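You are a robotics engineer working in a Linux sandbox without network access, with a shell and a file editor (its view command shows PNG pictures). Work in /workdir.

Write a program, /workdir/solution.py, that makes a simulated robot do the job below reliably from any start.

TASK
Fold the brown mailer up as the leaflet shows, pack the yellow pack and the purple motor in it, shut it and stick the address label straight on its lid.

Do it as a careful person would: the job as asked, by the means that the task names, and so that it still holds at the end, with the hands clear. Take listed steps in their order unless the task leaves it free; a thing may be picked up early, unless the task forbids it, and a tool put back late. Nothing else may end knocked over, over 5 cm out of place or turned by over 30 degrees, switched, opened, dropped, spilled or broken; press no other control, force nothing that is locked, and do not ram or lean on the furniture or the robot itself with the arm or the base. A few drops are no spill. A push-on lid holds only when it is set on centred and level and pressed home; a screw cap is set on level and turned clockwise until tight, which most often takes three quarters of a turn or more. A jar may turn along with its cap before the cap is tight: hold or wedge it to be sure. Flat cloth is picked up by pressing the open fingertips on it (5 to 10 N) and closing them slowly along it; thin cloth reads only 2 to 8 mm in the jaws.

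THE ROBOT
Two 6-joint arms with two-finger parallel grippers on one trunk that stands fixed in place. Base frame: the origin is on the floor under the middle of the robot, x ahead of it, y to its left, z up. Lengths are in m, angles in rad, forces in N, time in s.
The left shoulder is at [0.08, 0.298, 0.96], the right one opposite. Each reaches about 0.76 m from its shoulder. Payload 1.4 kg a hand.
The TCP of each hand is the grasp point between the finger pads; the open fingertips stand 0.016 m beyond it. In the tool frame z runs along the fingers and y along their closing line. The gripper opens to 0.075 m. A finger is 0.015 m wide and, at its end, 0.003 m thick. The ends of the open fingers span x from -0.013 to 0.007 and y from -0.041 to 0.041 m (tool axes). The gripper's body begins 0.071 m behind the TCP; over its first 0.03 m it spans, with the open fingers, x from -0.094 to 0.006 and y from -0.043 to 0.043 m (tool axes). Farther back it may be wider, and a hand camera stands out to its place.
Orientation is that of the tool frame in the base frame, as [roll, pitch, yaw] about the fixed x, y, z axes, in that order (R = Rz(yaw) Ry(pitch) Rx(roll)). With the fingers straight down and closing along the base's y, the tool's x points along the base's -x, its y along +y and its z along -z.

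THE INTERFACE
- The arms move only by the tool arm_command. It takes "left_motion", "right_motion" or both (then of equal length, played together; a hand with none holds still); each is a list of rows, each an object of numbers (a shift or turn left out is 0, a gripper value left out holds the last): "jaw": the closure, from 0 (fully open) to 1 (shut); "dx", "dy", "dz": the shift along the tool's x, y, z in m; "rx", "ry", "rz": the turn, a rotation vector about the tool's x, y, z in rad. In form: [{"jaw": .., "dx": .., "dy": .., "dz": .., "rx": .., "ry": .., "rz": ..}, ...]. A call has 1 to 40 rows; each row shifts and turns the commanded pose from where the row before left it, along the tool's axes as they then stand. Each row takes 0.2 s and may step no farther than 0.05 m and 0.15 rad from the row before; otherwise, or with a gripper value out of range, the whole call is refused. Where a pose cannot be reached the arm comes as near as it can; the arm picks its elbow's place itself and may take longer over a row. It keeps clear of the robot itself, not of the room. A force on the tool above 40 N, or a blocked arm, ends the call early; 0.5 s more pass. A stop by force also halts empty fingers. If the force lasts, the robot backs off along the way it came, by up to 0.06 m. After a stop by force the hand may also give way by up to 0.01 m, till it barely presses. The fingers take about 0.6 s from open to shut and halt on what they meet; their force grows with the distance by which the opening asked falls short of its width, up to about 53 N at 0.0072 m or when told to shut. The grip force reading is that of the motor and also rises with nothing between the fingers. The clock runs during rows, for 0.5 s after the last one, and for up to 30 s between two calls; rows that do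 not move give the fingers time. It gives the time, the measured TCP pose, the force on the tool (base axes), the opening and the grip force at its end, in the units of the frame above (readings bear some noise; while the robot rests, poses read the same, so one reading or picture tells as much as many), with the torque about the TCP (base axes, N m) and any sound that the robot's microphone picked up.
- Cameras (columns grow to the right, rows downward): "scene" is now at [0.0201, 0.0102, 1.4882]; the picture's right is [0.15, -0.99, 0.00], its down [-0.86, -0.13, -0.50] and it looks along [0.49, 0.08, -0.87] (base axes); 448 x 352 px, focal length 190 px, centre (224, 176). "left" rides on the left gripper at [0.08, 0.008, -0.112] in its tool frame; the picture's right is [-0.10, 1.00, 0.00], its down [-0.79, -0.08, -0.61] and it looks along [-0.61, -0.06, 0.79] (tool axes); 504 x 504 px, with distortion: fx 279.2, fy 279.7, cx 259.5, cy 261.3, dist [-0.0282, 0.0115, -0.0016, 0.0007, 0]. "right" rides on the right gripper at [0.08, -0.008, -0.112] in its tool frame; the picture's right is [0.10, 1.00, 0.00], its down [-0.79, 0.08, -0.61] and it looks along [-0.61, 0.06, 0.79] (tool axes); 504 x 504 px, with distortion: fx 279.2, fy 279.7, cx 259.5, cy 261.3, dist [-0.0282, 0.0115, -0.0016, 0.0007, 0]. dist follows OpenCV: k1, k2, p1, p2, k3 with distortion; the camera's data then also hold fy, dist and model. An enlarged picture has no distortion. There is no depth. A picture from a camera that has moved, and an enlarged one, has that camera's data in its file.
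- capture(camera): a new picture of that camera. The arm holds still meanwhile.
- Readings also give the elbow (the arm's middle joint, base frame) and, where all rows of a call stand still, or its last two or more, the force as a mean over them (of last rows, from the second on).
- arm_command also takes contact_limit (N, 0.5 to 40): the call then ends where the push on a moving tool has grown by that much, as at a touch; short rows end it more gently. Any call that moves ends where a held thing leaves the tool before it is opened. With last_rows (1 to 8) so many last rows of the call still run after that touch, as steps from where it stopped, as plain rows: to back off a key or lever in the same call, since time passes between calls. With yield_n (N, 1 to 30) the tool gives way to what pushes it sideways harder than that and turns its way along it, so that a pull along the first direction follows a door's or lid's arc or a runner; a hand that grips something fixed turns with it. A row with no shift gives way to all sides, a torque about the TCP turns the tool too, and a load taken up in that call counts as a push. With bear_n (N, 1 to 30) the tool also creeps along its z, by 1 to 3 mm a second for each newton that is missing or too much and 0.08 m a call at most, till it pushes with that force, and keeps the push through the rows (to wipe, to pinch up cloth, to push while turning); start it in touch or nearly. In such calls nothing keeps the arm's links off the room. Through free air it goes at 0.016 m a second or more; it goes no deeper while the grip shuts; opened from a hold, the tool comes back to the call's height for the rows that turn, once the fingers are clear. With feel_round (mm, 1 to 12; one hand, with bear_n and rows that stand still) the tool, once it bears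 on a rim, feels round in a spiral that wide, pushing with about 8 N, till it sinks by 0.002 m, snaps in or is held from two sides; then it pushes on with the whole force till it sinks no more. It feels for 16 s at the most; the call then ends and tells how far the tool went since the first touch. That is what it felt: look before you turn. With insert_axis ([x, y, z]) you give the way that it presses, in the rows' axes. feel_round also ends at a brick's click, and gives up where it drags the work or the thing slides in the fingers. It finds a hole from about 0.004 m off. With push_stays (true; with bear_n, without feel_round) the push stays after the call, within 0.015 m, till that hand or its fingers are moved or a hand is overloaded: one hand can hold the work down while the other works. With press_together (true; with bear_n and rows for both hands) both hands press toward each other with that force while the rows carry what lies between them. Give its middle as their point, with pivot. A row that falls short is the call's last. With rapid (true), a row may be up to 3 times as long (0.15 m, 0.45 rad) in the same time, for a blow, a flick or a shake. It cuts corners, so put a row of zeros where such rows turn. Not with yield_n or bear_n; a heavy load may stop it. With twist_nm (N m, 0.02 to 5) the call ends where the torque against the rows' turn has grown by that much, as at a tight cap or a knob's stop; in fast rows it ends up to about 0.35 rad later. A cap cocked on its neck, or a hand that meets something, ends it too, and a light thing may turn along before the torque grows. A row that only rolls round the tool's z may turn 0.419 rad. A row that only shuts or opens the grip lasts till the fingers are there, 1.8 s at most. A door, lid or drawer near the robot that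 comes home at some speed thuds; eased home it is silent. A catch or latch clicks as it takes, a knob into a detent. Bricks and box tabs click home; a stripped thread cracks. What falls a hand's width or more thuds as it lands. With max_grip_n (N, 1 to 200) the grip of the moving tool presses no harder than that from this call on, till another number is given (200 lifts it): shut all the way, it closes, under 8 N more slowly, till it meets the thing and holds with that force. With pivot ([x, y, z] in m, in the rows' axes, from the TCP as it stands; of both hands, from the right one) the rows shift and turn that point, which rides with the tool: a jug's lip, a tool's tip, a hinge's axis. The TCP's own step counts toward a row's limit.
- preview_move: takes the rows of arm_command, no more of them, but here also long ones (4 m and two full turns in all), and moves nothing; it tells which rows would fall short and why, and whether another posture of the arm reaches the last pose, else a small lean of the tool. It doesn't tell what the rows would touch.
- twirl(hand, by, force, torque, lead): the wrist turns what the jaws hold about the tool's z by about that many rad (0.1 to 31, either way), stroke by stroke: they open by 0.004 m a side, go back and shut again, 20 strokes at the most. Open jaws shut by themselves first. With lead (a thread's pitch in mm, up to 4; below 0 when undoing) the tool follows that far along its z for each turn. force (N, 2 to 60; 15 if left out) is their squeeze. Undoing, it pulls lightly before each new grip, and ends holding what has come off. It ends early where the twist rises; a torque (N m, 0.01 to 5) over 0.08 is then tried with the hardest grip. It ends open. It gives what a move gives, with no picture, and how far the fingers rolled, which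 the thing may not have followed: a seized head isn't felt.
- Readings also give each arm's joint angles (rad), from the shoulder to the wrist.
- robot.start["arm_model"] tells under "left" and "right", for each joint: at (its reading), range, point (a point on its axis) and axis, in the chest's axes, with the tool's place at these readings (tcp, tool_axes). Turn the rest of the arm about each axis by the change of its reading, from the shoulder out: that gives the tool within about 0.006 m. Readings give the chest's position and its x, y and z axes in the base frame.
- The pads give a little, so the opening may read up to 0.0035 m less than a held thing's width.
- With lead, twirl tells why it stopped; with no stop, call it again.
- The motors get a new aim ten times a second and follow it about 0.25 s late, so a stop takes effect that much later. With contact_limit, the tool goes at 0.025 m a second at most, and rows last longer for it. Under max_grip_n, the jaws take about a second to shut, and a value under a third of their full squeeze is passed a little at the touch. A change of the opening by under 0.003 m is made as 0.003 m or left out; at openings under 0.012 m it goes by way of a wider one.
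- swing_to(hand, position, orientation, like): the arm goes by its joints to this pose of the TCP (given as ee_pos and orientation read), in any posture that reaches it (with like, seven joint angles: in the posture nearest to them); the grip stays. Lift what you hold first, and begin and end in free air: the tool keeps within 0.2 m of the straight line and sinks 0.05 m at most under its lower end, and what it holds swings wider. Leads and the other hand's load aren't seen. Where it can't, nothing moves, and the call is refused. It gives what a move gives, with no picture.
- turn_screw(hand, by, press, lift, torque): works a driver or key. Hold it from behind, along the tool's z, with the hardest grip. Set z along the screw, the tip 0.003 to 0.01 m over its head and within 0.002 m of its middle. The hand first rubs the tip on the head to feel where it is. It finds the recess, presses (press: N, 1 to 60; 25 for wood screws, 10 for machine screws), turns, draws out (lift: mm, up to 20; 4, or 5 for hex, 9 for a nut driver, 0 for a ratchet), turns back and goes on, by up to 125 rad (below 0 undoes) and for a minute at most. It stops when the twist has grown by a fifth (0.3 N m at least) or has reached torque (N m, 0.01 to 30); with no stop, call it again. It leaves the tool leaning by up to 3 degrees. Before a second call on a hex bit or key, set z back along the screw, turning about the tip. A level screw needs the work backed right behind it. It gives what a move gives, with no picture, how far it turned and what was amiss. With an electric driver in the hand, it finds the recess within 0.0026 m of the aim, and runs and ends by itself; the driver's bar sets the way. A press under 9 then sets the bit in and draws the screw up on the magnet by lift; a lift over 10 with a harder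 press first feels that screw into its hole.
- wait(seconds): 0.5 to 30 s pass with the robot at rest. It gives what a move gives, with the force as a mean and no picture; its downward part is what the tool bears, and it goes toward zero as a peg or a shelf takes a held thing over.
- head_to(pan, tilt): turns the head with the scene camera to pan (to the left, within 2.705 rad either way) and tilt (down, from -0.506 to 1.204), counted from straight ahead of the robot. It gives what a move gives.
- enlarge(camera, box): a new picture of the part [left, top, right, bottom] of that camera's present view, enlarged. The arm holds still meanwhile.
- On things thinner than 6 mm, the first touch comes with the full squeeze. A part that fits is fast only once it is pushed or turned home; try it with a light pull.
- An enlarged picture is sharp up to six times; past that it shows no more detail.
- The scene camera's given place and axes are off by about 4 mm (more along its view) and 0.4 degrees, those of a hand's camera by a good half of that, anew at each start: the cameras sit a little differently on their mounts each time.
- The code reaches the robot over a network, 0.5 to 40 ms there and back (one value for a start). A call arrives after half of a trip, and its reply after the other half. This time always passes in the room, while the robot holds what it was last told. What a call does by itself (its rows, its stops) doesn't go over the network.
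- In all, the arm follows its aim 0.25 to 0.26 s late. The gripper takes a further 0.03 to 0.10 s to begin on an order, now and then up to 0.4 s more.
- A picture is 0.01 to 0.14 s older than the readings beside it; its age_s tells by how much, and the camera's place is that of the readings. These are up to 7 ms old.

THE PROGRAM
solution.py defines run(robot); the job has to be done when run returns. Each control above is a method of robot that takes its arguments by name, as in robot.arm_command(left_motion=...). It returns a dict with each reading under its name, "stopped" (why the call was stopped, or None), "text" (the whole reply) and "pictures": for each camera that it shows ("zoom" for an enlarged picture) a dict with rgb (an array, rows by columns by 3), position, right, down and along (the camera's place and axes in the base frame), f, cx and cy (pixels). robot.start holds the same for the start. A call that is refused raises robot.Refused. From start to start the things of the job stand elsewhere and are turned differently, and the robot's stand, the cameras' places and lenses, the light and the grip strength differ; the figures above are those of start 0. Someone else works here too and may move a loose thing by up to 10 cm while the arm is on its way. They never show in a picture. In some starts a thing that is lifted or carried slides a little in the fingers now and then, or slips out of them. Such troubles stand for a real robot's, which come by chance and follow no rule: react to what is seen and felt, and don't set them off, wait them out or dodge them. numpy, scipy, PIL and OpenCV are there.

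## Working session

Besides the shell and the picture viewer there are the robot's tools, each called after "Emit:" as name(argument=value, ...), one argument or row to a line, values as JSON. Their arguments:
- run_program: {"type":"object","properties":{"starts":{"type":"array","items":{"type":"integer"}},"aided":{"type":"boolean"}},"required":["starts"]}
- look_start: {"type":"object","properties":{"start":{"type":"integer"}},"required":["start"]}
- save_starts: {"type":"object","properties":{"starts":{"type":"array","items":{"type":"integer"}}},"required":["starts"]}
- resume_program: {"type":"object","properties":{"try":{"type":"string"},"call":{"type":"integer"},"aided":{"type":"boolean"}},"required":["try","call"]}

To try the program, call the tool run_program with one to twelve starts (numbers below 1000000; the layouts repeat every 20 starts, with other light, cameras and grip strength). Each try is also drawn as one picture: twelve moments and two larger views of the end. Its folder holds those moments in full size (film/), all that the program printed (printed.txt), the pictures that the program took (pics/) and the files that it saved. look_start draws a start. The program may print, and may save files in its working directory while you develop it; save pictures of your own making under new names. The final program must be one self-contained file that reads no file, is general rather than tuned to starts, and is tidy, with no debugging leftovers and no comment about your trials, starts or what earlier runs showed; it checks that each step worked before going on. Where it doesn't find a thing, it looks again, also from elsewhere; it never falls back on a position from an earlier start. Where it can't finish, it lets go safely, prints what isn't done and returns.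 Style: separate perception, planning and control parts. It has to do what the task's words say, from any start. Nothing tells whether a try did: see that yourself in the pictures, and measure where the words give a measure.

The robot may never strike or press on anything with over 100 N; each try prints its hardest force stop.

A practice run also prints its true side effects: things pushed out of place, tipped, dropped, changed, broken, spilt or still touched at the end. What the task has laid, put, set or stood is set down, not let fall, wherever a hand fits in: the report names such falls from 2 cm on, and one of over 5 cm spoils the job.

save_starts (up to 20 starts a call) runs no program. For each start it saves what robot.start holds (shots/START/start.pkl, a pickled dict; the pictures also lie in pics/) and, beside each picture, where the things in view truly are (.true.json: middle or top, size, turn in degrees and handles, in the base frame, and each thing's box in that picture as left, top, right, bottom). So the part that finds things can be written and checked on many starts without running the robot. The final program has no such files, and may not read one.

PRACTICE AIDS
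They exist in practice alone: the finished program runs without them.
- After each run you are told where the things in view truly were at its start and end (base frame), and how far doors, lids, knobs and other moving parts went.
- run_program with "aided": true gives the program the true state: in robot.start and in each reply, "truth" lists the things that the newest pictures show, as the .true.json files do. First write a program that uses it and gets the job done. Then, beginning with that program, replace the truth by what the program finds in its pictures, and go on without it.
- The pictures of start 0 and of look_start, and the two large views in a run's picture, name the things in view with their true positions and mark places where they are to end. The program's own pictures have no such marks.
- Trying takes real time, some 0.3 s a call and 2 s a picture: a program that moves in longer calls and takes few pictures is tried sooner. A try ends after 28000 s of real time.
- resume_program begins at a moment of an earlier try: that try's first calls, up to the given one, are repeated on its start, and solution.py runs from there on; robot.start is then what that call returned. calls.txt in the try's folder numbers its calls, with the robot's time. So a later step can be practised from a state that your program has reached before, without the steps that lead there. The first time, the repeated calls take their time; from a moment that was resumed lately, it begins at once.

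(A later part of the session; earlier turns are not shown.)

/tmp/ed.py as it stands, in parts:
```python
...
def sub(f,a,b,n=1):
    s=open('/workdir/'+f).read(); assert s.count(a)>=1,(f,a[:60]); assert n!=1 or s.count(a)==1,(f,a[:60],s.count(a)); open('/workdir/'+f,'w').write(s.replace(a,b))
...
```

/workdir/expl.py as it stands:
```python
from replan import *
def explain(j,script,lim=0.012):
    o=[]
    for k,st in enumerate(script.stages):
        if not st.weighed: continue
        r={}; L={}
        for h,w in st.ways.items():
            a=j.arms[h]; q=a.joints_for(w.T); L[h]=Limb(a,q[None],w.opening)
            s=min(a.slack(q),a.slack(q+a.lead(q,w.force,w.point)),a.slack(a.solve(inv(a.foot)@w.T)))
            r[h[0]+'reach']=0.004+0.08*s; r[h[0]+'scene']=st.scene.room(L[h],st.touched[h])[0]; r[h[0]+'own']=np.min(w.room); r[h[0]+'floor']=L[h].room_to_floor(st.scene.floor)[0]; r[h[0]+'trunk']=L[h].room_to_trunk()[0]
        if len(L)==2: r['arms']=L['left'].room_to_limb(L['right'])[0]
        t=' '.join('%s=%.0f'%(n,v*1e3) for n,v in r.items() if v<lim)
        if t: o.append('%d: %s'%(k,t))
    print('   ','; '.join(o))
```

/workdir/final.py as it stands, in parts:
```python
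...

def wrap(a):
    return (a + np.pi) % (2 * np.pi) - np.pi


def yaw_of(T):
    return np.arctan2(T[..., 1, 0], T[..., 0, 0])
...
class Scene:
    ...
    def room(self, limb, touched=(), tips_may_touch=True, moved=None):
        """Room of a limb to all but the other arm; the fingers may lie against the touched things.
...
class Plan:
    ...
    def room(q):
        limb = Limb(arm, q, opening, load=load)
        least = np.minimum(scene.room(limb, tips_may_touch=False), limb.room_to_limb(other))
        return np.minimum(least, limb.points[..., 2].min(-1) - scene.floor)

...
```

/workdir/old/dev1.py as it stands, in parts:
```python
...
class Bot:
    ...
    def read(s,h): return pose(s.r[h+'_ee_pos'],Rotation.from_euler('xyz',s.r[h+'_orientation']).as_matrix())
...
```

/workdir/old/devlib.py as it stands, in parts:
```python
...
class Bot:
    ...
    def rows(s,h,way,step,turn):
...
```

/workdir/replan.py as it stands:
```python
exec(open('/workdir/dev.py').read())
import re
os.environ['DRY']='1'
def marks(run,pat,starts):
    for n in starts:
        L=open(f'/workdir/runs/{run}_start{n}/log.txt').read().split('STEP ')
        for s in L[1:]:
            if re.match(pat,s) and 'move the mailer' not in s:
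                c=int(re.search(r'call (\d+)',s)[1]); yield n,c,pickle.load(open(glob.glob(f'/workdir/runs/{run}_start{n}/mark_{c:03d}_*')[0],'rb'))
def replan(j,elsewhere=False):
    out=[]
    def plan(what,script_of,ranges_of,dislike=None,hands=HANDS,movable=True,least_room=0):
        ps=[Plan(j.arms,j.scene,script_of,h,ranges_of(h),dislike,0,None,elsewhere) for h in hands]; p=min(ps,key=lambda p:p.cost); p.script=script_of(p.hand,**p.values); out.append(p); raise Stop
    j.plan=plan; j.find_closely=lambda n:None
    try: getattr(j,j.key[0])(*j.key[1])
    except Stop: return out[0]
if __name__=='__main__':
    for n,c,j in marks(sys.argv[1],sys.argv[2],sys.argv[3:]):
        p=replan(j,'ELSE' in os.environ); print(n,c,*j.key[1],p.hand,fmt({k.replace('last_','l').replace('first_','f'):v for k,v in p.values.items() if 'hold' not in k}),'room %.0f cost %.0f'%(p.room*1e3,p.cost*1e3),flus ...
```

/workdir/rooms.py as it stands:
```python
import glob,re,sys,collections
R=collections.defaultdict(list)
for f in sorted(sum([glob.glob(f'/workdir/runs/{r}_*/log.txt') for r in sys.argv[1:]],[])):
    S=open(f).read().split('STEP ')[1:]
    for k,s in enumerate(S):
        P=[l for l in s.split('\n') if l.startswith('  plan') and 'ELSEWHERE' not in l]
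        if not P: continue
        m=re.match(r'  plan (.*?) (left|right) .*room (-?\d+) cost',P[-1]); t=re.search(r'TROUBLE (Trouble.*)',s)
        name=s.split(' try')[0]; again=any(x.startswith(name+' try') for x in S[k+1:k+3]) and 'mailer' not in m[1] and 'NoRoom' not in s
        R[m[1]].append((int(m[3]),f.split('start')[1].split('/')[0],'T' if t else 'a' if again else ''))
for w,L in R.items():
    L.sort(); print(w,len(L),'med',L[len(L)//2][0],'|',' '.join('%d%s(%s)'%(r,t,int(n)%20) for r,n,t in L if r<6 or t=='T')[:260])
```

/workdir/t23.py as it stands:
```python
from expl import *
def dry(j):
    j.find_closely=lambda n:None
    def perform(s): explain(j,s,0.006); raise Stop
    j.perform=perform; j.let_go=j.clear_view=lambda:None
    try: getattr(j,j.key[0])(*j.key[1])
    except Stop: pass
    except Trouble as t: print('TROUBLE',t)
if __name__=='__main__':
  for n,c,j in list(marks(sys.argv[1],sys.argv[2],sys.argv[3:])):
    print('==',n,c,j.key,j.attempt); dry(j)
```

```bash
cd /workdir && sed -n 1720,2060p final.py
```

```text
        script.via(None, hold.moved(rise + 0.004 * Z), step=0.015)
        script.via(None, hold.moved(0.002 * Z), step=0.012)
        script.via(None, hold.pushing(-force * Z), pressed, pause=0)

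    def sweep(self, script, name, at, angles, away, dwell, or_else=lambda angle: ()):
        """Stages in which shut fingers bend a crease through these angles, hold it there and let it spring back."""
        scene, start, top = script.scene, angles[0], angles[-1]
        end = SET_SHARE * top
        script.add(at(start))
        for k, angle in enumerate(angles[1:], 1):
            script.add(at(angle, np.clip((angle - start) / 30, 0, 1)), None, scene.but(**{name: angle}),
                       step=0.009, pause=dwell if angle == top else None)
            for angles_then in or_else(angle):
                script.or_else(**angles_then)
        for angle in np.linspace(top, end - 8, 5)[1:]:
            script.via(at(angle), step=0.03)
        script.add(at(end - 8).backed(away), None, scene.but(**{name: end}), step=0.03)

    def crease_front(self, top=144):
        """Bends the front wall right over, so that it springs back to upright."""
        scene = self.scene.laid_flat()
        angles = np.linspace(scene.angles["front"] - 4, top, 7)

        def script_of(hand, u, heading, tilt, roll, follow, hold_u, hold_v, hold_heading, hold_tilt):
            def at(angle, load=0.0):
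                R = scene.box[:3, :3] @ rot(-X * rad(follow * (angle - top))[..., None]) @ aim(heading, tilt, roll)
                return sweeping(scene.but(front=angle).panel("front"), FRONT_AND_EARS, -side * u, -0.103, R,
                                load * np.interp(angle, [125, top], [3.8, 11]))
            side, s = self.arms[hand].side, Script(hand, scene, ["front"])
            hold = straddling(scene.box, side * hold_u, hold_v - 0.022 * abs(cos(hold_heading)) - TIP_HALF_WIDTH * abs(sin(hold_heading)),
                              hold_heading, hold_tilt, 0.04)
            self.press_flat(s, at(angles[0]).backed(0.04), hold, 20)
            self.sweep(s, "front", at, angles, 0.04, 12)
            s.via(None, hold)
            s.via(None, hold.moved(0.05 * Z))
            return s

        self.perform(self.plan("fold the front wall", script_of, lambda hand: dict(
            u=(0.022, 0.065), follow=(0, 0.4), hold_u=(-0.02, 0.07), hold_v=(0.03, 0.043), **self.stance(hand, tilt=(10, 55)),
            **self.pin(hand)),
            lambda u, hold_u, heading, tilt, **_: 0.15 * (u + hold_u) + 3e-4 * np.maximum(30 - tilt * sin(heading), 0)))

    def crease_back(self, top=147):
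        """Bends the back wall right over, by the lid and at last by its own rim, so that it springs back to upright."""
        scene = self.scene.laid_flat()
        angles = np.r_[np.linspace(scene.angles["back"] - 4, 95, 4), 110, 122, 133]
        self.attempts["crease again"] += scene.angles["back"] > 76

        def script_of(hand, first_u, last_u, first_v, last_v, follow, heading, tilt, roll, hold_u, hold_heading, hold_tilt, **last):
            def at(angle, load=0.0, slid=0.0):
                stance = between((heading, tilt, roll), last.values(), slid)
                R = scene.box[:3, :3] @ rot(X * rad((1 - slid) * follow * (angle - top))[..., None]) @ aim(*stance)
                u, v = between((first_u, first_v), (last_u, last_v), np.interp(angle, [angles[0], 100], [0, 1]))
                v = v + slid * (0.106 - v)
                return lifting_lid(scene.but(back=angle), -side * u, v, R, load * 0.24 / (v - 0.0515))
            side, s = self.arms[hand].side, Script(hand, scene, ["lid", "back", "wingL", "wingR"])
            hold = straddling(scene.box, side * hold_u, 0, hold_heading, hold_tilt, 0.072)
            self.press_flat(s, at(angles[0]).backed(0.07), hold, 22)
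            s.add(at(angles[0]))
            for angle in angles[1:]:
                w, then = at(angle, np.clip((angle - angles[0]) / 30, 0, 1)), scene.but(back=angle)
                s.add(sparing_wing(w, then, "RL"[int(side > 0)]), None, then)
            for slid in (0.5, 1):
                w = at(131, 0.9, slid)
                s.add(w.pushing(w.force - 0.45 * np.linalg.norm(w.force, axis=-1)[..., None] * s.scene.panel("back")[:3, 1]))
            bent = at(top, 0, 1).pushing(scene.box[:3, :3] @ [0, -3.8, -11.4])
            s.add(bent, None, scene.but(back=top), pause=0, check=lambda: self.bear_on(hand, bent, scene.but(back=top).panel("back")))
            s.via(at(133, 1, 1), step=0.03)
            s.via(at(133, 1, 0.5), step=0.03)
            for angle in np.linspace(133, 72, 5):
                s.via(at(angle, 0.5 * (angle > 100)), step=0.03)
            s.add(at(72).backed(0.07), None, scene.but(back=80), step=0.03)
            s.via(None, hold)
            s.via(None, hold.moved(0.05 * Z))
            return s

        self.perform(self.plan("fold the back wall", script_of, lambda hand: dict(
            first_u=(0.05, 0.095), last_u=(0, 0.062), first_v=(0.165, 0.19), last_v=(0.16, 0.2), follow=(0, 0.5), hold_u=(0.14, 0.195),
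            **self.stance(hand, tilt=(30, 70)), **self.pin(hand, (-48, 48)), **self.stance(hand, "last_", (0, 50))),
            lambda first_u, last_u, last_v, hold_u, heading, roll, last_heading, last_roll, **_:
            0.15 * first_u + 0.02 * (last_u + hold_u) / (last_v - 0.05) + 2e-5 * (abs(heading - last_heading) + abs(roll - last_roll))))

    def bear_on(self, hand, w, wall, torque=0.82):
        """Keeps a torque on the back wall, wherever on it the fingers have come to lie, and eases it as the wall creeps."""
        outward, inward = wall[:3, 1], wall[:3, 2]
        reached = lambda: apply(self.hands.pose(hand), TIP) - apply(w.T, TIP)
        start = reached() @ inward
        for k in range(5):
            lever, crept = 0.0545 + reached() @ outward, reached() @ inward - start
            torque = np.clip(torque * (1 - 30 * (crept - 0.009) * (k > 0)), 0.6, 0.92)
            self.hands.go(hand, w.pushing(unit(w.force) * torque / max(lever, 0.056) + np.clip(500 * (0.05 - lever), 0, 4) * outward))
            self.hands.wait(2)

    # ---- ears and side walls ---------------------------------------------------------
    def hold_front(self, script, work, hold_u, hold_skew, hold_flip, upright=88):
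        """Stages that take the front wall in the jaws, set it upright and press it on the board.

        Gives the holding hand's way, and a function that adds the stages in which it lets go."""
        scene = script.scene
        place = vec(self.arms[script.hand].side * hold_u, -0.094, 0)
        at = lambda angle, opening=0.0: pinching(scene.but(front=angle).panel("front"), place, 90 + hold_skew, hold_flip, opening)
        script.touched = {**script.touched, other_than(script.hand): ["front"]}
        around = at(scene.angles["front"], self.gape())
        script.add(work, around.backed(0.045))
        script.add(None, around, pause=0)
        script.via(None, around.opened(0), pause=0.5, check=self.gripped(other_than(script.hand), "front wall"))
        script.via(None, at(upright).pushing(-12 * Z), scene.but(front=min(upright, 89)), pause=0)

        def release(front=scene.angles["front"], **angles):
            script.via(None, at(upright))
            for w in (at(front), at(front, self.gape()), at(front, self.gape()).backed(0.05)):
                script.via(None, w, script.scene.but(front=front, **angles))
        return at(upright), release

    HOLD_FRONT = dict(hold_u=(0.028, 0.055), hold_skew=(-50, 50), hold_flip=(-1, 1))

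    def fold_ear(self, wall, tag, top=156):
        """Pushes an ear in until it nearly lies on its wall, so that it springs back to square."""
        scene, name = self.scene.laid_flat(), wall + "_ear" + tag
        side, end = 1 if tag == "R" else -1, 1 if wall == "back" else -1
        angles = np.linspace(scene.angles[name] - 10, top, 8)
        leant, pushed = scene.angles["back"], min(scene.angles["back"] + 11, 86)
        parts = [part * (side, end) for part in (rectangle(0.105, 0.127, 0.0545, 0.082 if wall == "back" else 0.099),
                                                 rectangle(0.06, 0.095, 0.0515, 0.1165), rectangle(0.08, 0.127, 0.092, 0.105))]

        def script_of(hand, v, heading, tilt, roll, last_heading, last_tilt, last_roll, turn_at, **hold):
            def at(angle, load=0.0):
                stance = between((heading, tilt, roll), (last_heading, last_tilt, last_roll), np.clip(0.5 + (angle - turn_at) / 130, 0, 1))
                then = scene.but(front=88, back=np.interp(angle, [-10, 20, 80, 130], [leant + 4, pushed, pushed, 66]), **{name: angle})
                risen = np.interp(angle, [-30, -10, 35, 90], [0, -0.006, -0.006, 0.003]) * (wall == "back")
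                return sweeping(then.panel(name), OUTLINES[name], side * 0.115, end * (v + risen), scene.box[:3, :3] @ aim(*stance), load * 2.6,
                                parts[:2 + (wall == "back")])
            s = Script(hand, scene, [name])
            _, release = self.hold_front(s, at(angles[0]).backed(0.06), **hold)
            self.sweep(s, name, at, angles, 0.07, 2, lambda angle: [{"back": back} for back in ((91, leant + 6) if angle < 110 else (60,)) if wall == "back"])
            release()
            return s

        self.perform(self.plan("fold the " + name, script_of, lambda hand: dict(
            **self.HOLD_FRONT, **self.stance(hand, tilt=(0, 58)), **self.stance(hand, "last_"), turn_at=(50, 100),
            v=(0.066, 0.07) if wall == "back" else (0.067, 0.074)),
            lambda v, heading, roll, last_heading, last_roll, tilt, last_tilt, **_:
            0.05 * v + 1e-5 * (abs(heading - last_heading) + abs(roll - last_roll) + tilt + last_tilt), [HANDS[side > 0]]))

    def set_back_wall(self, goal):
        """The back crease has some friction: a push on a wing, from behind or from the front, sets the wall's lean."""
        scene = self.scene.laid_flat()
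        face = np.sign(goal - scene.angles["back"])
        start, goal = scene.angles["back"] - 9 * face, goal + face * min(1 + 2 * self.attempt, 4)
        by_flat_wing = [hand for hand, tag in zip(HANDS, "LR") if abs(scene.angles["wing" + tag]) < 30]

        def script_of(hand, u, heading, tilt, roll, **hold):
            def at(angle, push=0.0):
                frame = scene.but(back=angle).panel(wing) @ np.diag([face, 1, face, 1])
                return sweeping(frame, OUTLINES[wing] * (face, 1), face * side * u, 0.172, scene.box[:3, :3] @ aim(heading, tilt, roll), push)
            side = -self.arms[hand].side
            wing = "wing" + "LR"[int(side > 0)]
            s = Script(hand, scene, [wing])
            _, release = self.hold_front(s, at(start).backed(0.05), **hold)
            s.add(at(start))
            s.add(at(goal, 0.5), None, s.scene.but(back=goal), step=0.008, pause=1)
            s.add(at(goal - 13 * face), step=0.006)
            s.add(at(goal - 13 * face).backed(0.05))
            release()
            return s

        self.perform(self.plan("set the back wall's lean", script_of, lambda hand: dict(
            **self.HOLD_FRONT, u=(0.1, 0.115), **self.stance(hand, tilt=(20, 70))), lambda u, **_: 0.1 * u, by_flat_wing or HANDS))

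    def flatten_wing(self, tag):
        """A wing that has been bent forward would catch the rising side flap; the jaws turn it back."""
        scene, name, side = self.scene.laid_flat(), "wing" + tag, 1 if tag == "R" else -1
        start = scene.angles[name]

        def script_of(hand, slant, flip, **hold):
            def at(angle, opening=0.0):
                then = s.scene.but(**{name: angle})
                held = then.but(lid=10)
                return pinching(held.panel(name), vec(side * 0.11, 0.175, 0), -90 - side * slant, flip, opening), None, then if opening else held
            s = Script(hand, scene, [name])
            _, release = self.hold_front(s, at(start, 0.045)[0].backed(0.05), **hold)
            s.add(*at(start, 0.045), pause=0)
            s.via(*at(start), pause=0.5, check=self.gripped(hand, name))
            s.add(*at(-min(20 + 0.8 * start, 55)), pause=2)
            s.via(*at(-5))
            s.via(*at(-5, 0.045))
            s.add(at(-5, 0.045)[0].backed(0.05))
            release()
            return s

        self.perform(self.plan("flatten the " + name, script_of, lambda hand: dict(**self.HOLD_FRONT, slant=(-10, 75), flip=(-1, 1)),
                               hands=[HANDS[side > 0]]))

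    def roll_side(self, tag):
        """Tips the mailer to get a finger under a side flap, stands the flap against the ears and rolls it over them:
        one finger bends the inner wall down while the other backs the outer wall, until the tab clicks home."""
        scene, side = self.scene.laid_flat(), 1 if tag == "R" else -1
        box, inward = scene.box, -side * scene.box[:3, 0]
        names = [part + tag for part in ("outer", "top", "inner")]
        rest, kink = scene.angles[names[0]], scene.angles[names[1]] + scene.angles[names[2]]
        first = max(rest, 24)
        flat = rest + kink / 2 < first
        tipping = box @ pose(0.016 * Z) @ turn_about(-side * 0.083 * X, -side * Y * rad(8)) @ inv(box)

        def script_of(hand, v, lean, first_lean, first_across, across, **hold):
            def bent(outer, over):
                return s.scene.but(box, **dict(zip(names, (outer, min(0.7 * over, 90), max(0.3 * over, over - 90)))))

            def pushed(outer, over, load=1.0):
                tilt, leant = between((first_across, first_lean), (across, lean), np.interp(outer + over - kink, [62, 102], [0, 1]))
                shut = sweeping(bent(outer, over).panel(names[2]), OUTLINES[names[2]], side * 0.199, v,
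                                box[:3, :3] @ leaning(-side * tilt, leant), load * np.interp(over, [kink, kink + 50], [1.2, 2.8]))
                return with_one_finger(shut, np.interp(outer + over - kink, [36, 67], [0.012, 0.07]), inward)

            def straddled(over, gap, tilt, lever):
                tip = apply(panel_pose(names[2], bent(90, over).angles), vec(side * (0.155 + lever), 0, -CARD / 2))
                opening = (0.0845 + gap - side * tip[0]) / cos(tilt)
                R = leaning(-side * tilt, lean)
                return way(box, vec(tip[0], v, tip[2]), R, opening, pad(R, opening, side * X), -(2 + sin(over)) * Z)

            def cupped(outer, load=1.0):
                tilt, leant = between((first_across + 4, first_lean), (across, lean), np.interp(outer, [50, 90], [0, 1]))
                R, wall = leaning(-side * tilt, leant), fold(names[0], outer)
                return way(box, apply(wall, vec(side * 0.131, v, -CARD / 2)), R, 0.07, pad(R, 0.07, -side * X), 2.5 * load * wall[:3, 2])

            def stand_up():
                under = pushed(first - 0.1 * kink, kink - 5 - 0.1 * kink, 0)
                if flat:
                    s.via(None, held)
                    s.add(under.moved(-0.04 * inward), Way(tipping @ held.T), s.scene.but(tipping @ box))
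                    s.add(under)
                    s.add(pushed(first, kink + 10), held.pushing(-2 * Z), bent(first, kink + 10), step=0.008, pause=0)
                else:
                    s.add(under)
                s.via(None, held.pushing(-12 * Z), pause=0)
                for outer in np.linspace(first, 91, 5)[1:]:
                    s.add(pushed(outer, kink + 12), None, bent(outer, kink + 12))
                for over in (45, 70, 88):
                    if over > kink + 12:
                        s.add(pushed(90, over), None, bent(90, over), step=0.012)

            def stand_up_again():
                s.add(cupped(rest - 10, 0))
                for outer in np.linspace(rest, 91, 4):
                    s.add(cupped(outer), None, s.scene.but(**{names[0]: outer}), step=0.008)

            def roll_over():
                for over, gap, tilt, lever in ((112, 0.004, 18, 0.036), (130, 0.004, 10, 0.041), (150, 0.003, 3, 0.046)):
                    s.add(straddled(over, gap, tilt, lever), None, bent(90, over), step=0.008)
                s.stages[-1].pause, s.stages[-1].check = 0, self.arrived(hand, 0.02, "the fingers did not get round the side wall")
                s.via(straddled(160, 0.002, 0, 0.049), pause=0)
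                s.via(straddled(168, 0.001, -2, 0.052), pause=0)

            s = Script(hand, scene, names + ["front_ear" + tag, "back_ear" + tag])
            home = straddled(180, 0.001, -3, 0.05)
            if self.rolled(tag):
                begin, phases = home.opened(0.034).backed(0.075), [lambda: s.add(home.opened(0.034).backed(0))]
            elif kink > 80:
                begin, phases = cupped(rest - 10).backed(0.05), [stand_up_again, roll_over]
            else:
                begin, phases = pushed(first - 0.1 * kink, kink - 5 - 0.1 * kink).moved(0.02 * Z - 0.04 * inward), [stand_up, roll_over]
            held, release = self.hold_front(s, begin, **hold)
            for phase in phases:
                phase()
            s.via(home.opened(0.014), pause=0)
            s.add(home.opened(0.009), None, bent(90, 180), step=0.004, pause=0, check=lambda: self.stroke_home(hand, tag, home, inward))
            clear = home.opened(0.03).moved(0.01 * inward)
            s.via(clear, pause=0)
            s.add(clear.backed(0.095), pause=0)
            release(front=89, back=89)
            return s

        self.perform(self.plan("roll the side wall", script_of, lambda hand: dict(
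            v=(-0.025, 0.005), lean=(0, 45), first_lean=(0, 35), first_across=(45, 58), across=(25, 40), **self.HOLD_FRONT),
            lambda v, lean, **_: 0.1 * abs(v) + 1e-4 * lean, [HANDS[side > 0]]))
        self.clicked(tag)

    def stroke_home(self, hand, tag, home, inward):
        """The inner finger pushes the inner wall out over its slot and strokes it down, until the tab clicks."""
        for side in "LR":
            self.done.discard("seated" + side)
            self.attempts["seat_side", (side,)] = 0
        top, low = home.opened(0.018), home.opened(0.018).moved(-0.006 * Z)
        for push in (6, 8, 10):
            self.hands.go(hand, top, top.pushing(-push * inward), low.pushing(-push * (inward + 0.6 * Z)), step=0.003)
            self.hands.go(hand, low.pushing(-4 * (inward + Z)))
            if self.clicked(tag):
                return
            self.hands.go(hand, low.moved(0.002 * inward), top.moved(0.002 * inward))

    def clicked(self, tag):
        if "click" in self.hands.sounds:
            self.done.add(tag)
        return tag in self.done

    def seat_side(self, tag):
        """Presses on the top of a rolled side wall, which sends its tab right home."""
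        scene, side = self.scene.laid_flat(), 1 if tag == "R" else -1

        def script_of(hand, v, tilt, flip):
            R = aim(90, tilt, 90 + 90 * np.sign(flip))
            on = way(scene.box, vec(side * 0.079, v, 0.068), R)
            s = Script(hand, scene, [part + tag for part in ("outer", "top", "inner", "front_ear", "back_ear")])
            s.add(on.moved(0.03 * Z))
            s.add(on.moved(0.003 * Z), step=0.012, pause=0)
            s.via(on.pushing(-15 * Z), pause=0.5, check=self.arrived(hand, 0.012, "the fingers missed the side wall"))
            s.via(on)
            s.via(on.moved(0.04 * Z))
            return s

        self.perform(self.plan("seat the side wall", script_of, lambda hand: dict(v=(-0.02, 0.0), tilt=(0, 25), flip=(-1, 1)),
                               lambda v, tilt, **_: 0.1 * abs(v) + 1e-4 * tilt, [HANDS[side > 0]]))
        self.done.add("seated" + tag)
        self.clicked(tag)

    # ---- moving the mailer -----------------------------------------------------------
    def turn_blank(self):
        """Pins the flat blank at one point and pushes it round that point by an edge, toward a handier pose."""
        scene, goal = self.scene, handy_place(self.scene, 0.3)
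        goal = goal @ pose(max(0.02 - scene.on_board(apply(goal, -0.1165 * Y)), 0) * Y)

        def turning(pivot_u, pivot_v, swing, **_):
            return turn_about(apply(scene.box, vec(pivot_u, pivot_v, 0)), vec(0, 0, rad(swing)))

        def script_of(hand, edge, pivot_u, pivot_v, swing, heading, tilt, roll, follow, hold_heading, hold_tilt):
            def at(share, away=0.0):
                R = aim(heading - share * follow * swing, tilt, roll - share * follow * swing)
                place = point + out * (tip_reach(R, out) + away)[..., None] + vec(0, 0, tip_reach(R, Z) - CARD / 2)
                return way(turning(pivot_u, pivot_v, share * swing) @ scene.box, place, R, force=-3 * Z)
            point, out = np.moveaxis(PUSHED_EDGES[np.int32(edge)], -2, 0)
            pivot, hold = vec(pivot_u, pivot_v, 0), straddling(scene.box, pivot_u, pivot_v, hold_heading, hold_tilt, 0)
            before, *after = (scene.room_to_move(turning(pivot_u, pivot_v, share * swing).reshape(-1, 4, 4)) for share in np.linspace(0, 1, 12))
            hold.room = np.min([-np.min([beyond(part, pivot) for part in BLANK_BARS], 0), 0.25 * np.sign(swing) * np.cross(out, point - pivot)[..., 2] - 0.018,
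                                np.squeeze(np.min(after, 0) + 0.008 - np.minimum(before, 0.004))], 0)
            s = Script(hand, scene)
            s.via(at(0, 0.008).moved(0.03 * Z), hold.moved(0.03 * Z))
            s.add(at(0, 0.008).moved(0.002 * Z), hold, step=0.012, pause=0)
            s.via(at(0, 0.008), hold.pushing(-8 * Z), pause=0)
            for share in np.linspace(0, 1, 7):
                s.add(at(share), step=0.012)
            s.via(at(1, 0.008).moved(0.002 * Z), hold, pause=0)
```

```bash
cd /workdir && sed -n 2060,2400p final.py
```

```text
            s.via(at(1, 0.008).moved(0.002 * Z), hold, pause=0)
            s.via(at(1, 0.008).moved(0.04 * Z), hold.moved(0.04 * Z), scene.but(turning(pivot_u, pivot_v, swing) @ scene.box))
            return s

        self.perform(self.plan("turn the blank", script_of, lambda hand: dict(
            edge=(0, len(PUSHED_EDGES) - 0.01), pivot_u=(-0.2, 0.2), pivot_v=(-0.1, 0.26), swing=(-80, 80), follow=(0, 1),
            **self.stance(hand, tilt=(0, 35)), **self.pin(hand)), lambda **values: 8 * awkwardness(turning(**values) @ scene.box, goal), movable=False))

    def carry(self, move):
        """Slides the mailer by its front wall as far along a displacement as one grip allows."""
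        scene, goal = self.scene, move @ self.scene.box

        def script_of(hand, u, skew, flip):
            def holding(share, lift=0.0):
                then = scene.with_mailer_moved(shifted(blend(scene.box, goal, part * share), lift * Z) @ inv(scene.box))
                return pinching(then.panel("front"), vec(u, -0.094, 0), 90 + skew, flip), None, then
            grip, end = holding(0)[0], holding(1)[0]
            s = Script(hand, scene, ["front"])
            s.add(grip.opened(self.gape()).backed(0.045))
            s.add(grip.opened(self.gape()), pause=0)
            s.via(grip, pause=0.5, check=self.gripped(hand, "front wall"))
            for share in np.linspace(0, 1, 4):
                s.add(*holding(share, 0.006))
            s.via(*holding(1), pause=0)
            s.add(end.opened(self.gape()))
            s.add(end.opened(self.gape()).backed(0.05))
            return s

        for part in (1, 0.6, 0.3):
            with suppress(NoRoom):
                return self.perform(self.plan("move the mailer", script_of, lambda hand: dict(u=(-0.06, 0.06), skew=(-50, 50), flip=(-1, 1)),
                                              lambda u, skew, **_: 0.01 * (abs(u) < 0.028) + 0.02 * abs(u) + 2e-5 * abs(skew), movable=False))
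        raise NoRoom("no room to move the mailer")

    # ---- the goods -------------------------------------------------------------------
    def move_item(self, name, item, goal, inside):
        """Takes the pack or the motor, in a manner as given in ITEMS, and sets it down at a pose."""
        scene = self.scene
        start, rest = scene.blocks[name][0], scene.placed(name, None)

        def script_of(hand, quarter, tilt, lean, turn, about):
            every = 2 if inside else item["every"]
            quarter = np.floor(quarter / every) * every
            width = np.max(item["widths"][np.int32(quarter) % 2])

            def holding(frame, lean, spare):
                R = rot(vec(0, 0, quarter * np.pi / 2)) @ rot(vec(0, rad(tilt), 0)) @ rot(vec(rad(lean), 0, 0)) @ aim(0, 0, 0)
                w = way(frame, item["grip"], R, min(width + spare, FULL_OPENING), TIP - 0.005 * Z)
                spared = np.vstack([block_points(*block, 0.008) for block in rest.blocks.values()])
                w.room = np.minimum(0.008 + 3 * hand_room(w.T, apply(frame, item["spared"]), width, False).min(-1),
                                    0.004 + hand_room(w.T, spared, w.opening, False).min(-1))
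                return w

            end = goal @ pose(R=rot(vec(0, 0, rad(turn + item["alike"] * (about > 0)))))
            grip, held, put = holding(start, lean, 0.028), holding(start, 0 * lean, 0), holding(end, 0 * lean, 0.006)
            s = Script(hand, rest, anchored=True)
            s.add(grip.backed(0.06))
            s.via(grip.backed(0.05), pause=0, check=lambda: scene.holds(name) or self.confirm(hand, name, start))
            s.add(grip, step=0.012, settle=True)
            s.via(grip.opened(0), pause=0.5, grip=item["squeeze"], check=lambda: self.took(s, name, width))
            s.add(held.opened(0).moved(0.02 * Z), step=0.008, pause=0)
            s.anchored = not inside
            s.add(put.opened(0).moved((0.085 if inside else 0.02) * Z), free=True, load=(inv(held.T) @ start, SIZES[name]))
            if inside:
                s.via(put.opened(0).moved(0.08 * Z), pause=0, check=self.check_unmoved)
                s.via(put.opened(0).moved(0.048 * Z), step=0.012, pause=0, check=self.arrived(hand, 0.009, f"the {name} does not go in"))
            s.via(put.opened(0).moved(0.007 * Z), step=0.012, settle=True)
            s.via(put.opened(0).pushing(-1.5 * Z), step=0.004, pause=0)
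            s.add(put, pause=0)
            if inside and name == "pack":
                tips, u, v = apply(put.T, TIP), scene.box[:3, 0], scene.box[:3, 1]
                put = Way(turn_about(tips, -v * rad(15)) @ put.T, width + 0.01).moved(0.0185 * u + 0.002 * Z)
                s.add(put, step=0.006)
            s.add(put.moved(0.08 * Z), step=0.015, pause=0, grip=200)
            s.via(scene=scene.placed(name, goal @ pose(0.015 * (inside and name == "pack") * -Y)))
            s.add(holding(start, lean, 0), None, rest, step=None)
            return s

        script = self.plan("move the " + name, script_of, lambda hand: dict(
            quarter=(0, 3.99), tilt=(-58, 58), lean=(-22, 22), turn=item["turns"], about=(-1, 1)),
            lambda lean, tilt, turn, **_: 5e-4 * abs(lean) + 3e-5 * abs(tilt) + 3e-5 * abs(turn), ["left"], False, 0.001 if inside else -0.001)
        try:
            self.perform(script)
        except Trouble:
            if self.hands.holds_something(script.hand):
                grip, _, lifted = (stage.ways[script.hand] for stage in script.stages[2:5])
                self.hands.travel({script.hand: lifted}, rest, script.stages[5].load)
                self.hands.go(script.hand, lifted.moved(-0.02 * Z), grip, step=0.005)
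            self.scene = scene
            raise

    def took(self, script, name, width):
        """Checks the grip on an item; where it is wider than was planned, so will the jaws open to let go."""
        self.gripped(script.hand, name)()
        for w in {stage.ways[script.hand] for stage in script.stages if stage.ways[script.hand].opening}:
            w.opening = min(w.opening + max(self.hands.opening(script.hand) - width, 0), FULL_OPENING)

    def nudge(self, name):
        """Sets the fingertips on an item that lies in the mailer and draws it to its place."""
        scene, item = self.scene, ITEMS[name]
        start = inv(scene.box) @ scene.blocks[name][0]
        goal = pose([item["span"].mean(), 0.002, start[2, 3]], rot(Z * np.copysign(np.pi / 2, yaw_of(start))))

        def script_of(hand, flip, tilt):
            on, there = (straddling(scene.box @ T @ pose(item["top"] - CARD / 2 * Z), 0, 0, 90 + 90 * np.sign(flip), tilt, 0.022) for T in (start, goal))
            s = Script(hand, scene.placed(name, None))
            s.add(on.moved(0.07 * Z))
            s.add(on.moved(0.003 * Z), step=0.012, pause=0)
            s.via(on.pushing(-5 * Z), pause=0)
            s.add(there.pushing(2 * unit(scene.box[:3, :3] @ (goal - start)[:3, 3]) - 5 * Z), step=0.004, pause=0.5)
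            s.via(there)
            s.add(there.moved(0.07 * Z))
            s.via(scene=scene.placed(name, scene.box @ goal))
            return s

        self.perform(self.plan("shift the " + name, script_of, lambda hand: dict(flip=(-1, 1), tilt=(-48, 48)),
                               lambda tilt, **_: 1e-4 * abs(tilt), movable=False))

    def put_in(self, name):
        u, v, yaw = ITEMS[name]["seat"]
        self.move_item(name, ITEMS[name], self.scene.box @ pose([u, v, (CARD + SIZES[name][2]) / 2], rot(Z * rad(yaw))), True)

    def park(self, name, **manner):
        """Sets an item down where the left hand reaches it well."""
        goal = pose(parking_place(self.scene, name, self.arms["left"].base), self.scene.box[:3, :3] @ rot(Z * rad(ITEMS[name]["seat"][2])))
        self.move_item(name, {**ITEMS[name], "turns": (-70, 70), **manner}, goal, False)

    def fetch(self, name):
        self.park(name, **FAR_GRIPS[name])

    def pack(self, name):
        """Brings the mailer to where it can be filled, shut and labelled, and puts an item in or else at a handier place."""
        move = making_way(self.scene, name, (self.eyes.whole.T[:3, 3], self.arms["left"].base + 0.6 * Z), 0.055 + 0.025 * self.attempt)
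        if move is not None and self.relocations[name, self.attempt] < 2:
            self.relocations[name, self.attempt] += 1
            with suppress(NoRoom):
                self.carry(move)
                raise Postponed
        for handle in (self.put_in, self.park, self.fetch):
            self.find_closely(name)
            with suppress(NoRoom):
                return handle(name)
            self.let_go()
            self.clear_view()
        raise NoRoom(f"the {name} is out of reach")

    # ---- the lid ---------------------------------------------------------------------
    def fold_tuck(self, top=92):
        """Takes the tuck flap in the jaws and turns it over about its crease, bearing down on the upright lid."""
        scene = self.scene
        start = scene.angles["tuck"]

        def script_of(hand, u, slant, flip, reach):
            def at(angle, load=0.0):
                then = scene.but(tuck=angle)
                w = pinching(then.panel("tuck"), vec(side * u, 0.216 + reach, 0), -90 - side * slant, flip)
                hinge = apply(inv(w.T) @ then.panel("tuck"), np.array([0, 0.21, 0]))
                return Way(w.T, 0, hinge, -load * then.panel("lid")[:3, 1]), None, then
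            side, s = -self.arms[hand].side, Script(hand, scene, ["tuck"])
            grip = at(start)[0].opened(0.03)
            s.add(grip.backed(0.04))
            s.add(grip, pause=0)
            s.via(grip.opened(0), pause=0.5, check=self.gripped(hand, "tuck flap"))
            for angle in np.linspace(start, top, 6):
                s.add(*at(angle, 4))
            s.stages[-1].pause = 8
            s.via(*at(SET_SHARE * top, 1))
            done = at(SET_SHARE * top)[0].opened(0.03)
            s.via(done)
            s.add(done.backed(0.05))
            return s

        self.perform(self.plan("fold the tuck flap", script_of, lambda hand: dict(
            u=(0, 0.04), slant=(0, 60), flip=(-1, 1), reach=(0.025, 0.038))))

    def fold_wing(self, tag, top=165):
        """Pushes a wing over until it lies on the lid, so that it springs back to a little past square."""
        scene, name, side = self.scene, "wing" + tag, 1 if tag == "R" else -1
        angles, push = np.linspace(scene.angles[name] - 10, top, 8), 4 if self.attempt else 3
        parts = [part * (side, 1) for part in (rectangle(0.102, 0.128, 0.145, 0.185), rectangle(0.05, 0.092, 0.1165, 0.216),
                                               rectangle(0.08, 0.128, 0.192, 0.21))]

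        def script_of(hand, v, heading, tilt, roll, last_heading, last_tilt, last_roll, turn_at, **hold):
            def at(angle, load=0.0):
                stance = between((heading, tilt, roll), (last_heading, last_tilt, last_roll), np.clip(0.5 + (angle - turn_at) / 130, 0, 1))
                then = scene.but(lid=scene.angles["lid"] + 8 * load * cos(angle), **{name: angle})
                return sweeping(then.panel(name), OUTLINES[name], side * 0.112, v, scene.box[:3, :3] @ aim(*stance), load * push, parts)
            s = Script(hand, scene, [name])
            _, release = self.hold_front(s, at(angles[0]).backed(0.06), **hold, upright=92)
            self.sweep(s, name, at, angles, 0.07, 8)
            release()
            return s

        self.perform(self.plan("fold the " + name, script_of, lambda hand: dict(
            **self.HOLD_FRONT, **self.stance(hand, tilt=(0, 70)), **self.stance(hand, "last_", (0, 75)), turn_at=(50, 110), v=(0.162, 0.172)),
            lambda v, heading, roll, last_heading, last_roll, tilt, last_tilt, **_:
            0.1 * (v - 0.16) + 1e-5 * (abs(heading - last_heading) + abs(roll - last_roll) + tilt + last_tilt), [HANDS[side > 0]]))

    def shut_lid(self, bent=116):
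        """Sets the open jaws astride the tuck's crease: one finger keeps the tuck bent while the other brings the lid
        down, until the tuck is inside the front wall."""
        scene = self.scene
        start, rest = scene.angles["lid"], scene.angles["tuck"]

        def script_of(hand, u, across, flip, first_lean):
            def tool(lean, opening, direction):
                R = rot(vec(rad(lean), 0, 0)) @ aim(0, across, 90 + 90 * np.sign(flip))
                return R, opening, pad(R, opening, direction) + vec(TIP_HALF_WIDTH * np.clip(-7 * R[..., 2, 0], -1, 1), 0, 0)

            def astride(lid, tuck, load=1.0, lever=0.038):
                turn, then = first_lean + 0.8 * np.clip(lid - 22, 0, 35), scene.but(lid=lid, tuck=tuck)
                under, tip = panel_pose("lid", then.angles), apply(panel_pose("tuck", then.angles), vec(0, 0.216 + lever, -CARD / 2))
                reach = (apply(inv(under), tip)[2] + CARD / 2) / cos(lid - np.mean(turn))
                force = load * vec(0, min(4.2 * sin(lid), 2.2), -max(4.2 * cos(lid), 3.2))
                return way(scene.box, tip + vec(u, 0, 0), *tool(turn, reach if tuck > 95 else 0.055, Y), force), None, then

            def pressing(lid, turn, opening, force):
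                then = scene.but(lid=lid, tuck=100)
                under = panel_pose("lid", then.angles)
                return way(scene.box, apply(under, vec(u, 0.18, -CARD / 2)), *tool(turn, opening, -Y), -force * Z), None, then

            s = Script(hand, scene, ["tuck", "lid", "wingL", "wingR", "front"])
            s.release, on_top = FULL_OPENING, self.arrived(hand, 0.016 + 0.002 * self.attempt, "the jaws slid off the lid")
            if start < 60:
                s.add(astride(start, rest - 10, 0, 0.043)[0].moved(0.03 * Z))
                s.add(*astride(start, rest, 0, 0.043), step=0.01)
                s.add(*astride(min(start + 6, 48), 92, 0.8, 0.04), step=0.01)
                for lid in (22, 34, 45):
                    s.add(*astride(max(lid, min(start + 6, 48)), bent), step=0.008)
                for lid in (56, 66):
                    s.add(*astride(lid, bent), step=0.008, pause=0, check=on_top)
            else:
                s.add(pressing(start - 20, 16, 0.044, 0)[0])
            s.add(*pressing(74, 16, 0.044, 5), step=0.004, pause=0, check=on_top)
            s.add(*pressing(82, 8, 0.054, 5), step=0.004)
            s.add(*pressing(90, 4, 0.06, 6), step=0.004)
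            s.add(*pressing(90, 4, 0.06, 12), pause=5)
            s.via(pressing(90, 4, 0.06, 0)[0], pause=0)
            for rise in (0.05, 0.115):
                s.add(pressing(90, 0, FULL_OPENING, 0)[0].moved(rise * Z), None, scene.but(lid=90, tuck=90))
            return s

        self.perform(self.plan("shut the lid", script_of, lambda hand: dict(
            u=(-0.025, 0.025), across=(-35, 35), flip=(-1, 1), first_lean=(-8, 5)),
            lambda u, across, first_lean, **_: 0.1 * abs(u) + 2e-4 * abs(across) + 2e-4 * abs(first_lean + 4)))

    def open_lid(self):
        """Lifts a lid that has sprung back half way, so that there is room to bend the tuck past the front wall."""
        scene = self.scene
        start = scene.angles["lid"]

        def script_of(hand, u, v, heading, tilt, roll):
            def at(angle, push=0.0):
                then = scene.but(lid=angle, tuck=scene.angles["tuck"] - 6 * push)
                under = sweeping(then.panel("tuck") @ np.diag([-1, 1, -1, 1]), OUTLINES["tuck"], u, v, scene.box[:3, :3] @ aim(heading, tilt, roll), push)
                return under, None, then if push else scene.but(lid=min(angle - 7, start))
            s = Script(hand, scene, ["tuck"])
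            s.add(at(start + 7)[0].backed(0.05))
            s.add(*at(start + 7))
            for angle in np.linspace(start, 20 - 5 * self.attempt, 4):
                s.add(*at(angle, 0.5), step=0.009)
            s.stages[-1].pause = 8
            s.add(*at(50), step=0.009)
            s.add(at(50)[0].backed(0.06))
            return s

        self.perform(self.plan("open the lid", script_of, lambda hand: dict(u=(-0.05, 0.05), v=(0.24, 0.255), **self.stance(hand, tilt=(30, 100))),
                               lambda u, v, tilt, **_: 0.05 * abs(u) + 0.2 * (v - 0.24) + 1e-4 * abs(tilt - 85), movable=False))

    # ---- the label -------------------------------------------------------------------
    def stick_label(self):
        """Takes the label by the end that stands out of the feeder, peels it off and lays it on the lid, far end first."""
        if not self.label_grip:
            self.done.discard("label")
            self.find_closely("feeder")
        scene, label, hinge = self.scene, self.scene.blocks["feeder"][0] @ LABEL_ON_FEEDER, np.array([0, -0.012, 0])
        goal = scene.box @ LABEL_SEAT

        def script_of(hand, u, slant, skew, flip, last_slant, hold_heading, hold_tilt):
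            def holding(frame, slant, lift=0.0, ahead=0.0):
                frame = frame @ pose([0, ahead, lift]) @ turn_about(hinge, vec(-rad(slant), 0, 0))
                return pinching(frame, place, 90 + skew, flip)
            place = vec(u, -0.031, 0)
            grip = pinching(label @ turn_about(place, vec(-rad(slant), 0, 0)), place, 90 + skew, flip, 0.03)
            hold = straddling(goal @ pose(-CARD / 2 * Z), 0, 0.02, hold_heading, hold_tilt, 0.02)
            s = Script(hand, scene, ["feeder", "lid"], ["lid"])
            load = inv(holding(label, 0).T) @ label @ pose(0.01 * Y), np.array([0.06, 0.06, 0.02])
            if not self.label_grip:
                s.add(grip.backed(0.05))
                s.via(grip.backed(0.04), pause=0, check=lambda: self.confirm(hand, "feeder", scene.blocks["feeder"][0]))
                s.add(grip, step=0.01, settle=True)
                s.via(grip.opened(0.016))
                s.via(holding(label, slant), step=0.005, pause=0.5, check=lambda: self.done.add("label"))
                s.add(holding(label, slant, 0.03, 0.004), step=0.005)
                s.add(holding(label, slant, 0.085, 0.02), step=0.008, pause=0, check=lambda: self.label_grip.update(u=u, skew=skew, flip=flip))
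            s.add(holding(goal, last_slant, 0.08), free=True, load=load)
            s.via(holding(goal, last_slant, 0.055 * sin(np.mean(last_slant)) + 0.025, 0.006), pause=0, check=self.check_unmoved)
            s.via(holding(goal, last_slant, 0.055 * sin(np.mean(last_slant)) + 0.008, 0.006), step=0.01, settle=True)
            laid = holding(goal, last_slant)
            s.add(laid, step=0.005, pause=0, check=self.label_grip.clear)
            s.add(None, hold.moved(0.04 * Z), free=True)
            s.add(None, hold.moved(0.002 * Z), step=0.01, pause=0)
            s.add(None, hold.pushing(-8 * Z), pause=0)
            below = Way(laid.T, 0.014, pad(laid.T[..., :3, :3], 0.014, Z))
            below = below.moved(apply(laid.T, TIP) - laid.T[..., :3, 3] - turned(laid.T[..., :3, :3], below.point))
            s.via(below, pause=0)
            s.add(below.moved(-0.03 * goal[:3, 1]), step=0.004, pause=0)
            s.add(below.moved(-0.03 * goal[:3, 1]).backed(0.03), hold)
            s.via(None, hold.moved(0.05 * Z))
            return s

        self.perform(self.plan("stick the label on", script_of, lambda hand: dict(
            u=(-0.015, 0.015), slant=(15, 55), skew=(-60, 60), flip=(-1, 1), last_slant=(20, 50), **self.pin(hand, (0, 48)))
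            | {name: (value, value) for name, value in self.label_grip.items()},
            lambda u, slant, skew, last_slant, **_: 0.1 * abs(u) + 2e-4 * (slant + last_slant) + 1e-4 * abs(skew), ["right"], False))

    def smooth_label(self):
        """Presses the label on, row by row from its far end, and with it the lid home."""
        scene = self.scene
        label = scene.box @ pose(np.r_[apply(inv(scene.box), self.label[:3, 3])[:2], LABEL_SEAT[2, 3]])

        def script_of(hand, tilt, flip):
            s = Script(hand, scene, ["lid"])
            for v in np.linspace(0.03, -0.032, 5):
                R = aim(90, tilt, 90 * np.sign(flip))
                on = way(label, vec(0, v, tip_reach(R, Z)), R, 0.036)
                s.add(on.moved((0.025 if s.stages else 0.04) * Z))
                s.via(on.moved(0.002 * Z), step=0.01, pause=0)
                s.via(on.pushing(-12 * Z), pause=0.5)
                s.via(on)
                s.via(on.moved(0.025 * Z))
            return s

        self.perform(self.plan("press the label on", script_of, lambda hand: dict(tilt=(-10, 35), flip=(-1, 1)),
                               lambda tilt, **_: 1e-4 * abs(tilt), movable=False))
        self.done.add("smoothed")


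# ======================================================================================
# The job as a whole
# ======================================================================================
```

```bash
cd /workdir && cat > /tmp/e.py <<'EOF'
import sys
sys.path.insert(0,'/workdir')
p='/workdir/src/a_geom.py'
s=open(p).read()
if not s.startswith('"""'):
    s='''"""Folds a flat mailer up, packs the yellow pack and the purple motor in it, shuts it and sticks the label on its lid.

Perception fits a model of the mailer's panels, and of the things beside it, to the cameras' pictures. Planning searches
for hand poses and routes that leave room. Control turns these into the robot's rows. The job looks before each step,
so a step that has not worked is done again.
"""
'''+s
    open(p,'w').write(s)
EOF
python /tmp/e.py && python build.py && cp final.py solution.py && python - <<'EOF'
import ast,re
s=open('/workdir/solution.py').read()
t=ast.parse(s)
names=[n.name for n in ast.walk(t) if isinstance(n,(ast.FunctionDef,ast.ClassDef))]
for n in t.body:
    if isinstance(n,ast.Assign):
        for tg in n.targets:
            names+= [x.id for x in ast.walk(tg) if isinstance(x,ast.Name)]
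for n in sorted(set(names)):
    if len(re.findall(r'\b'+n+r'\b',s))<2: print('unused',n)
print(re.findall(r'.*(?:open\(|pickle|truth|print\(|self\.note|self\.chosen).*',s))
EOF
```

```text
2720 lines
unused run
unused wrap
['        print("Trouble:", trouble)', '    print("Not done: " + "; ".join(undone) if undone else "The mailer is packed, shut and labelled.")']
```

```bash
cd /workdir && grep -n "wrap(" devjob.py dry.py rooms.py t23.py replan.py expl.py | head -5; cat > /tmp/e.py <<'EOF'
import sys
sys.path.insert(0,'/workdir')
from ed import *
sub('a_geom','''def wrap(a):
    return (a + np.pi) % (2 * np.pi) - np.pi


''','')
EOF
python /tmp/e.py; grep -q "^def wrap" devjob.py || sed -i '1i def wrap(a): return (a + np.pi) % (2 * np.pi) - np.pi' devjob.py; head -3 devjob.py | cut -c1-150; python build.py && cp final.py solution.py && cp final.py final_v10.py
```

```text
def wrap(a): return (a + np.pi) % (2 * np.pi) - np.pi
import pickle,time,os,glob,json,sys,traceback
np.set_printoptions(precision=4,suppress=True,linewidth=200)
2716 lines
```

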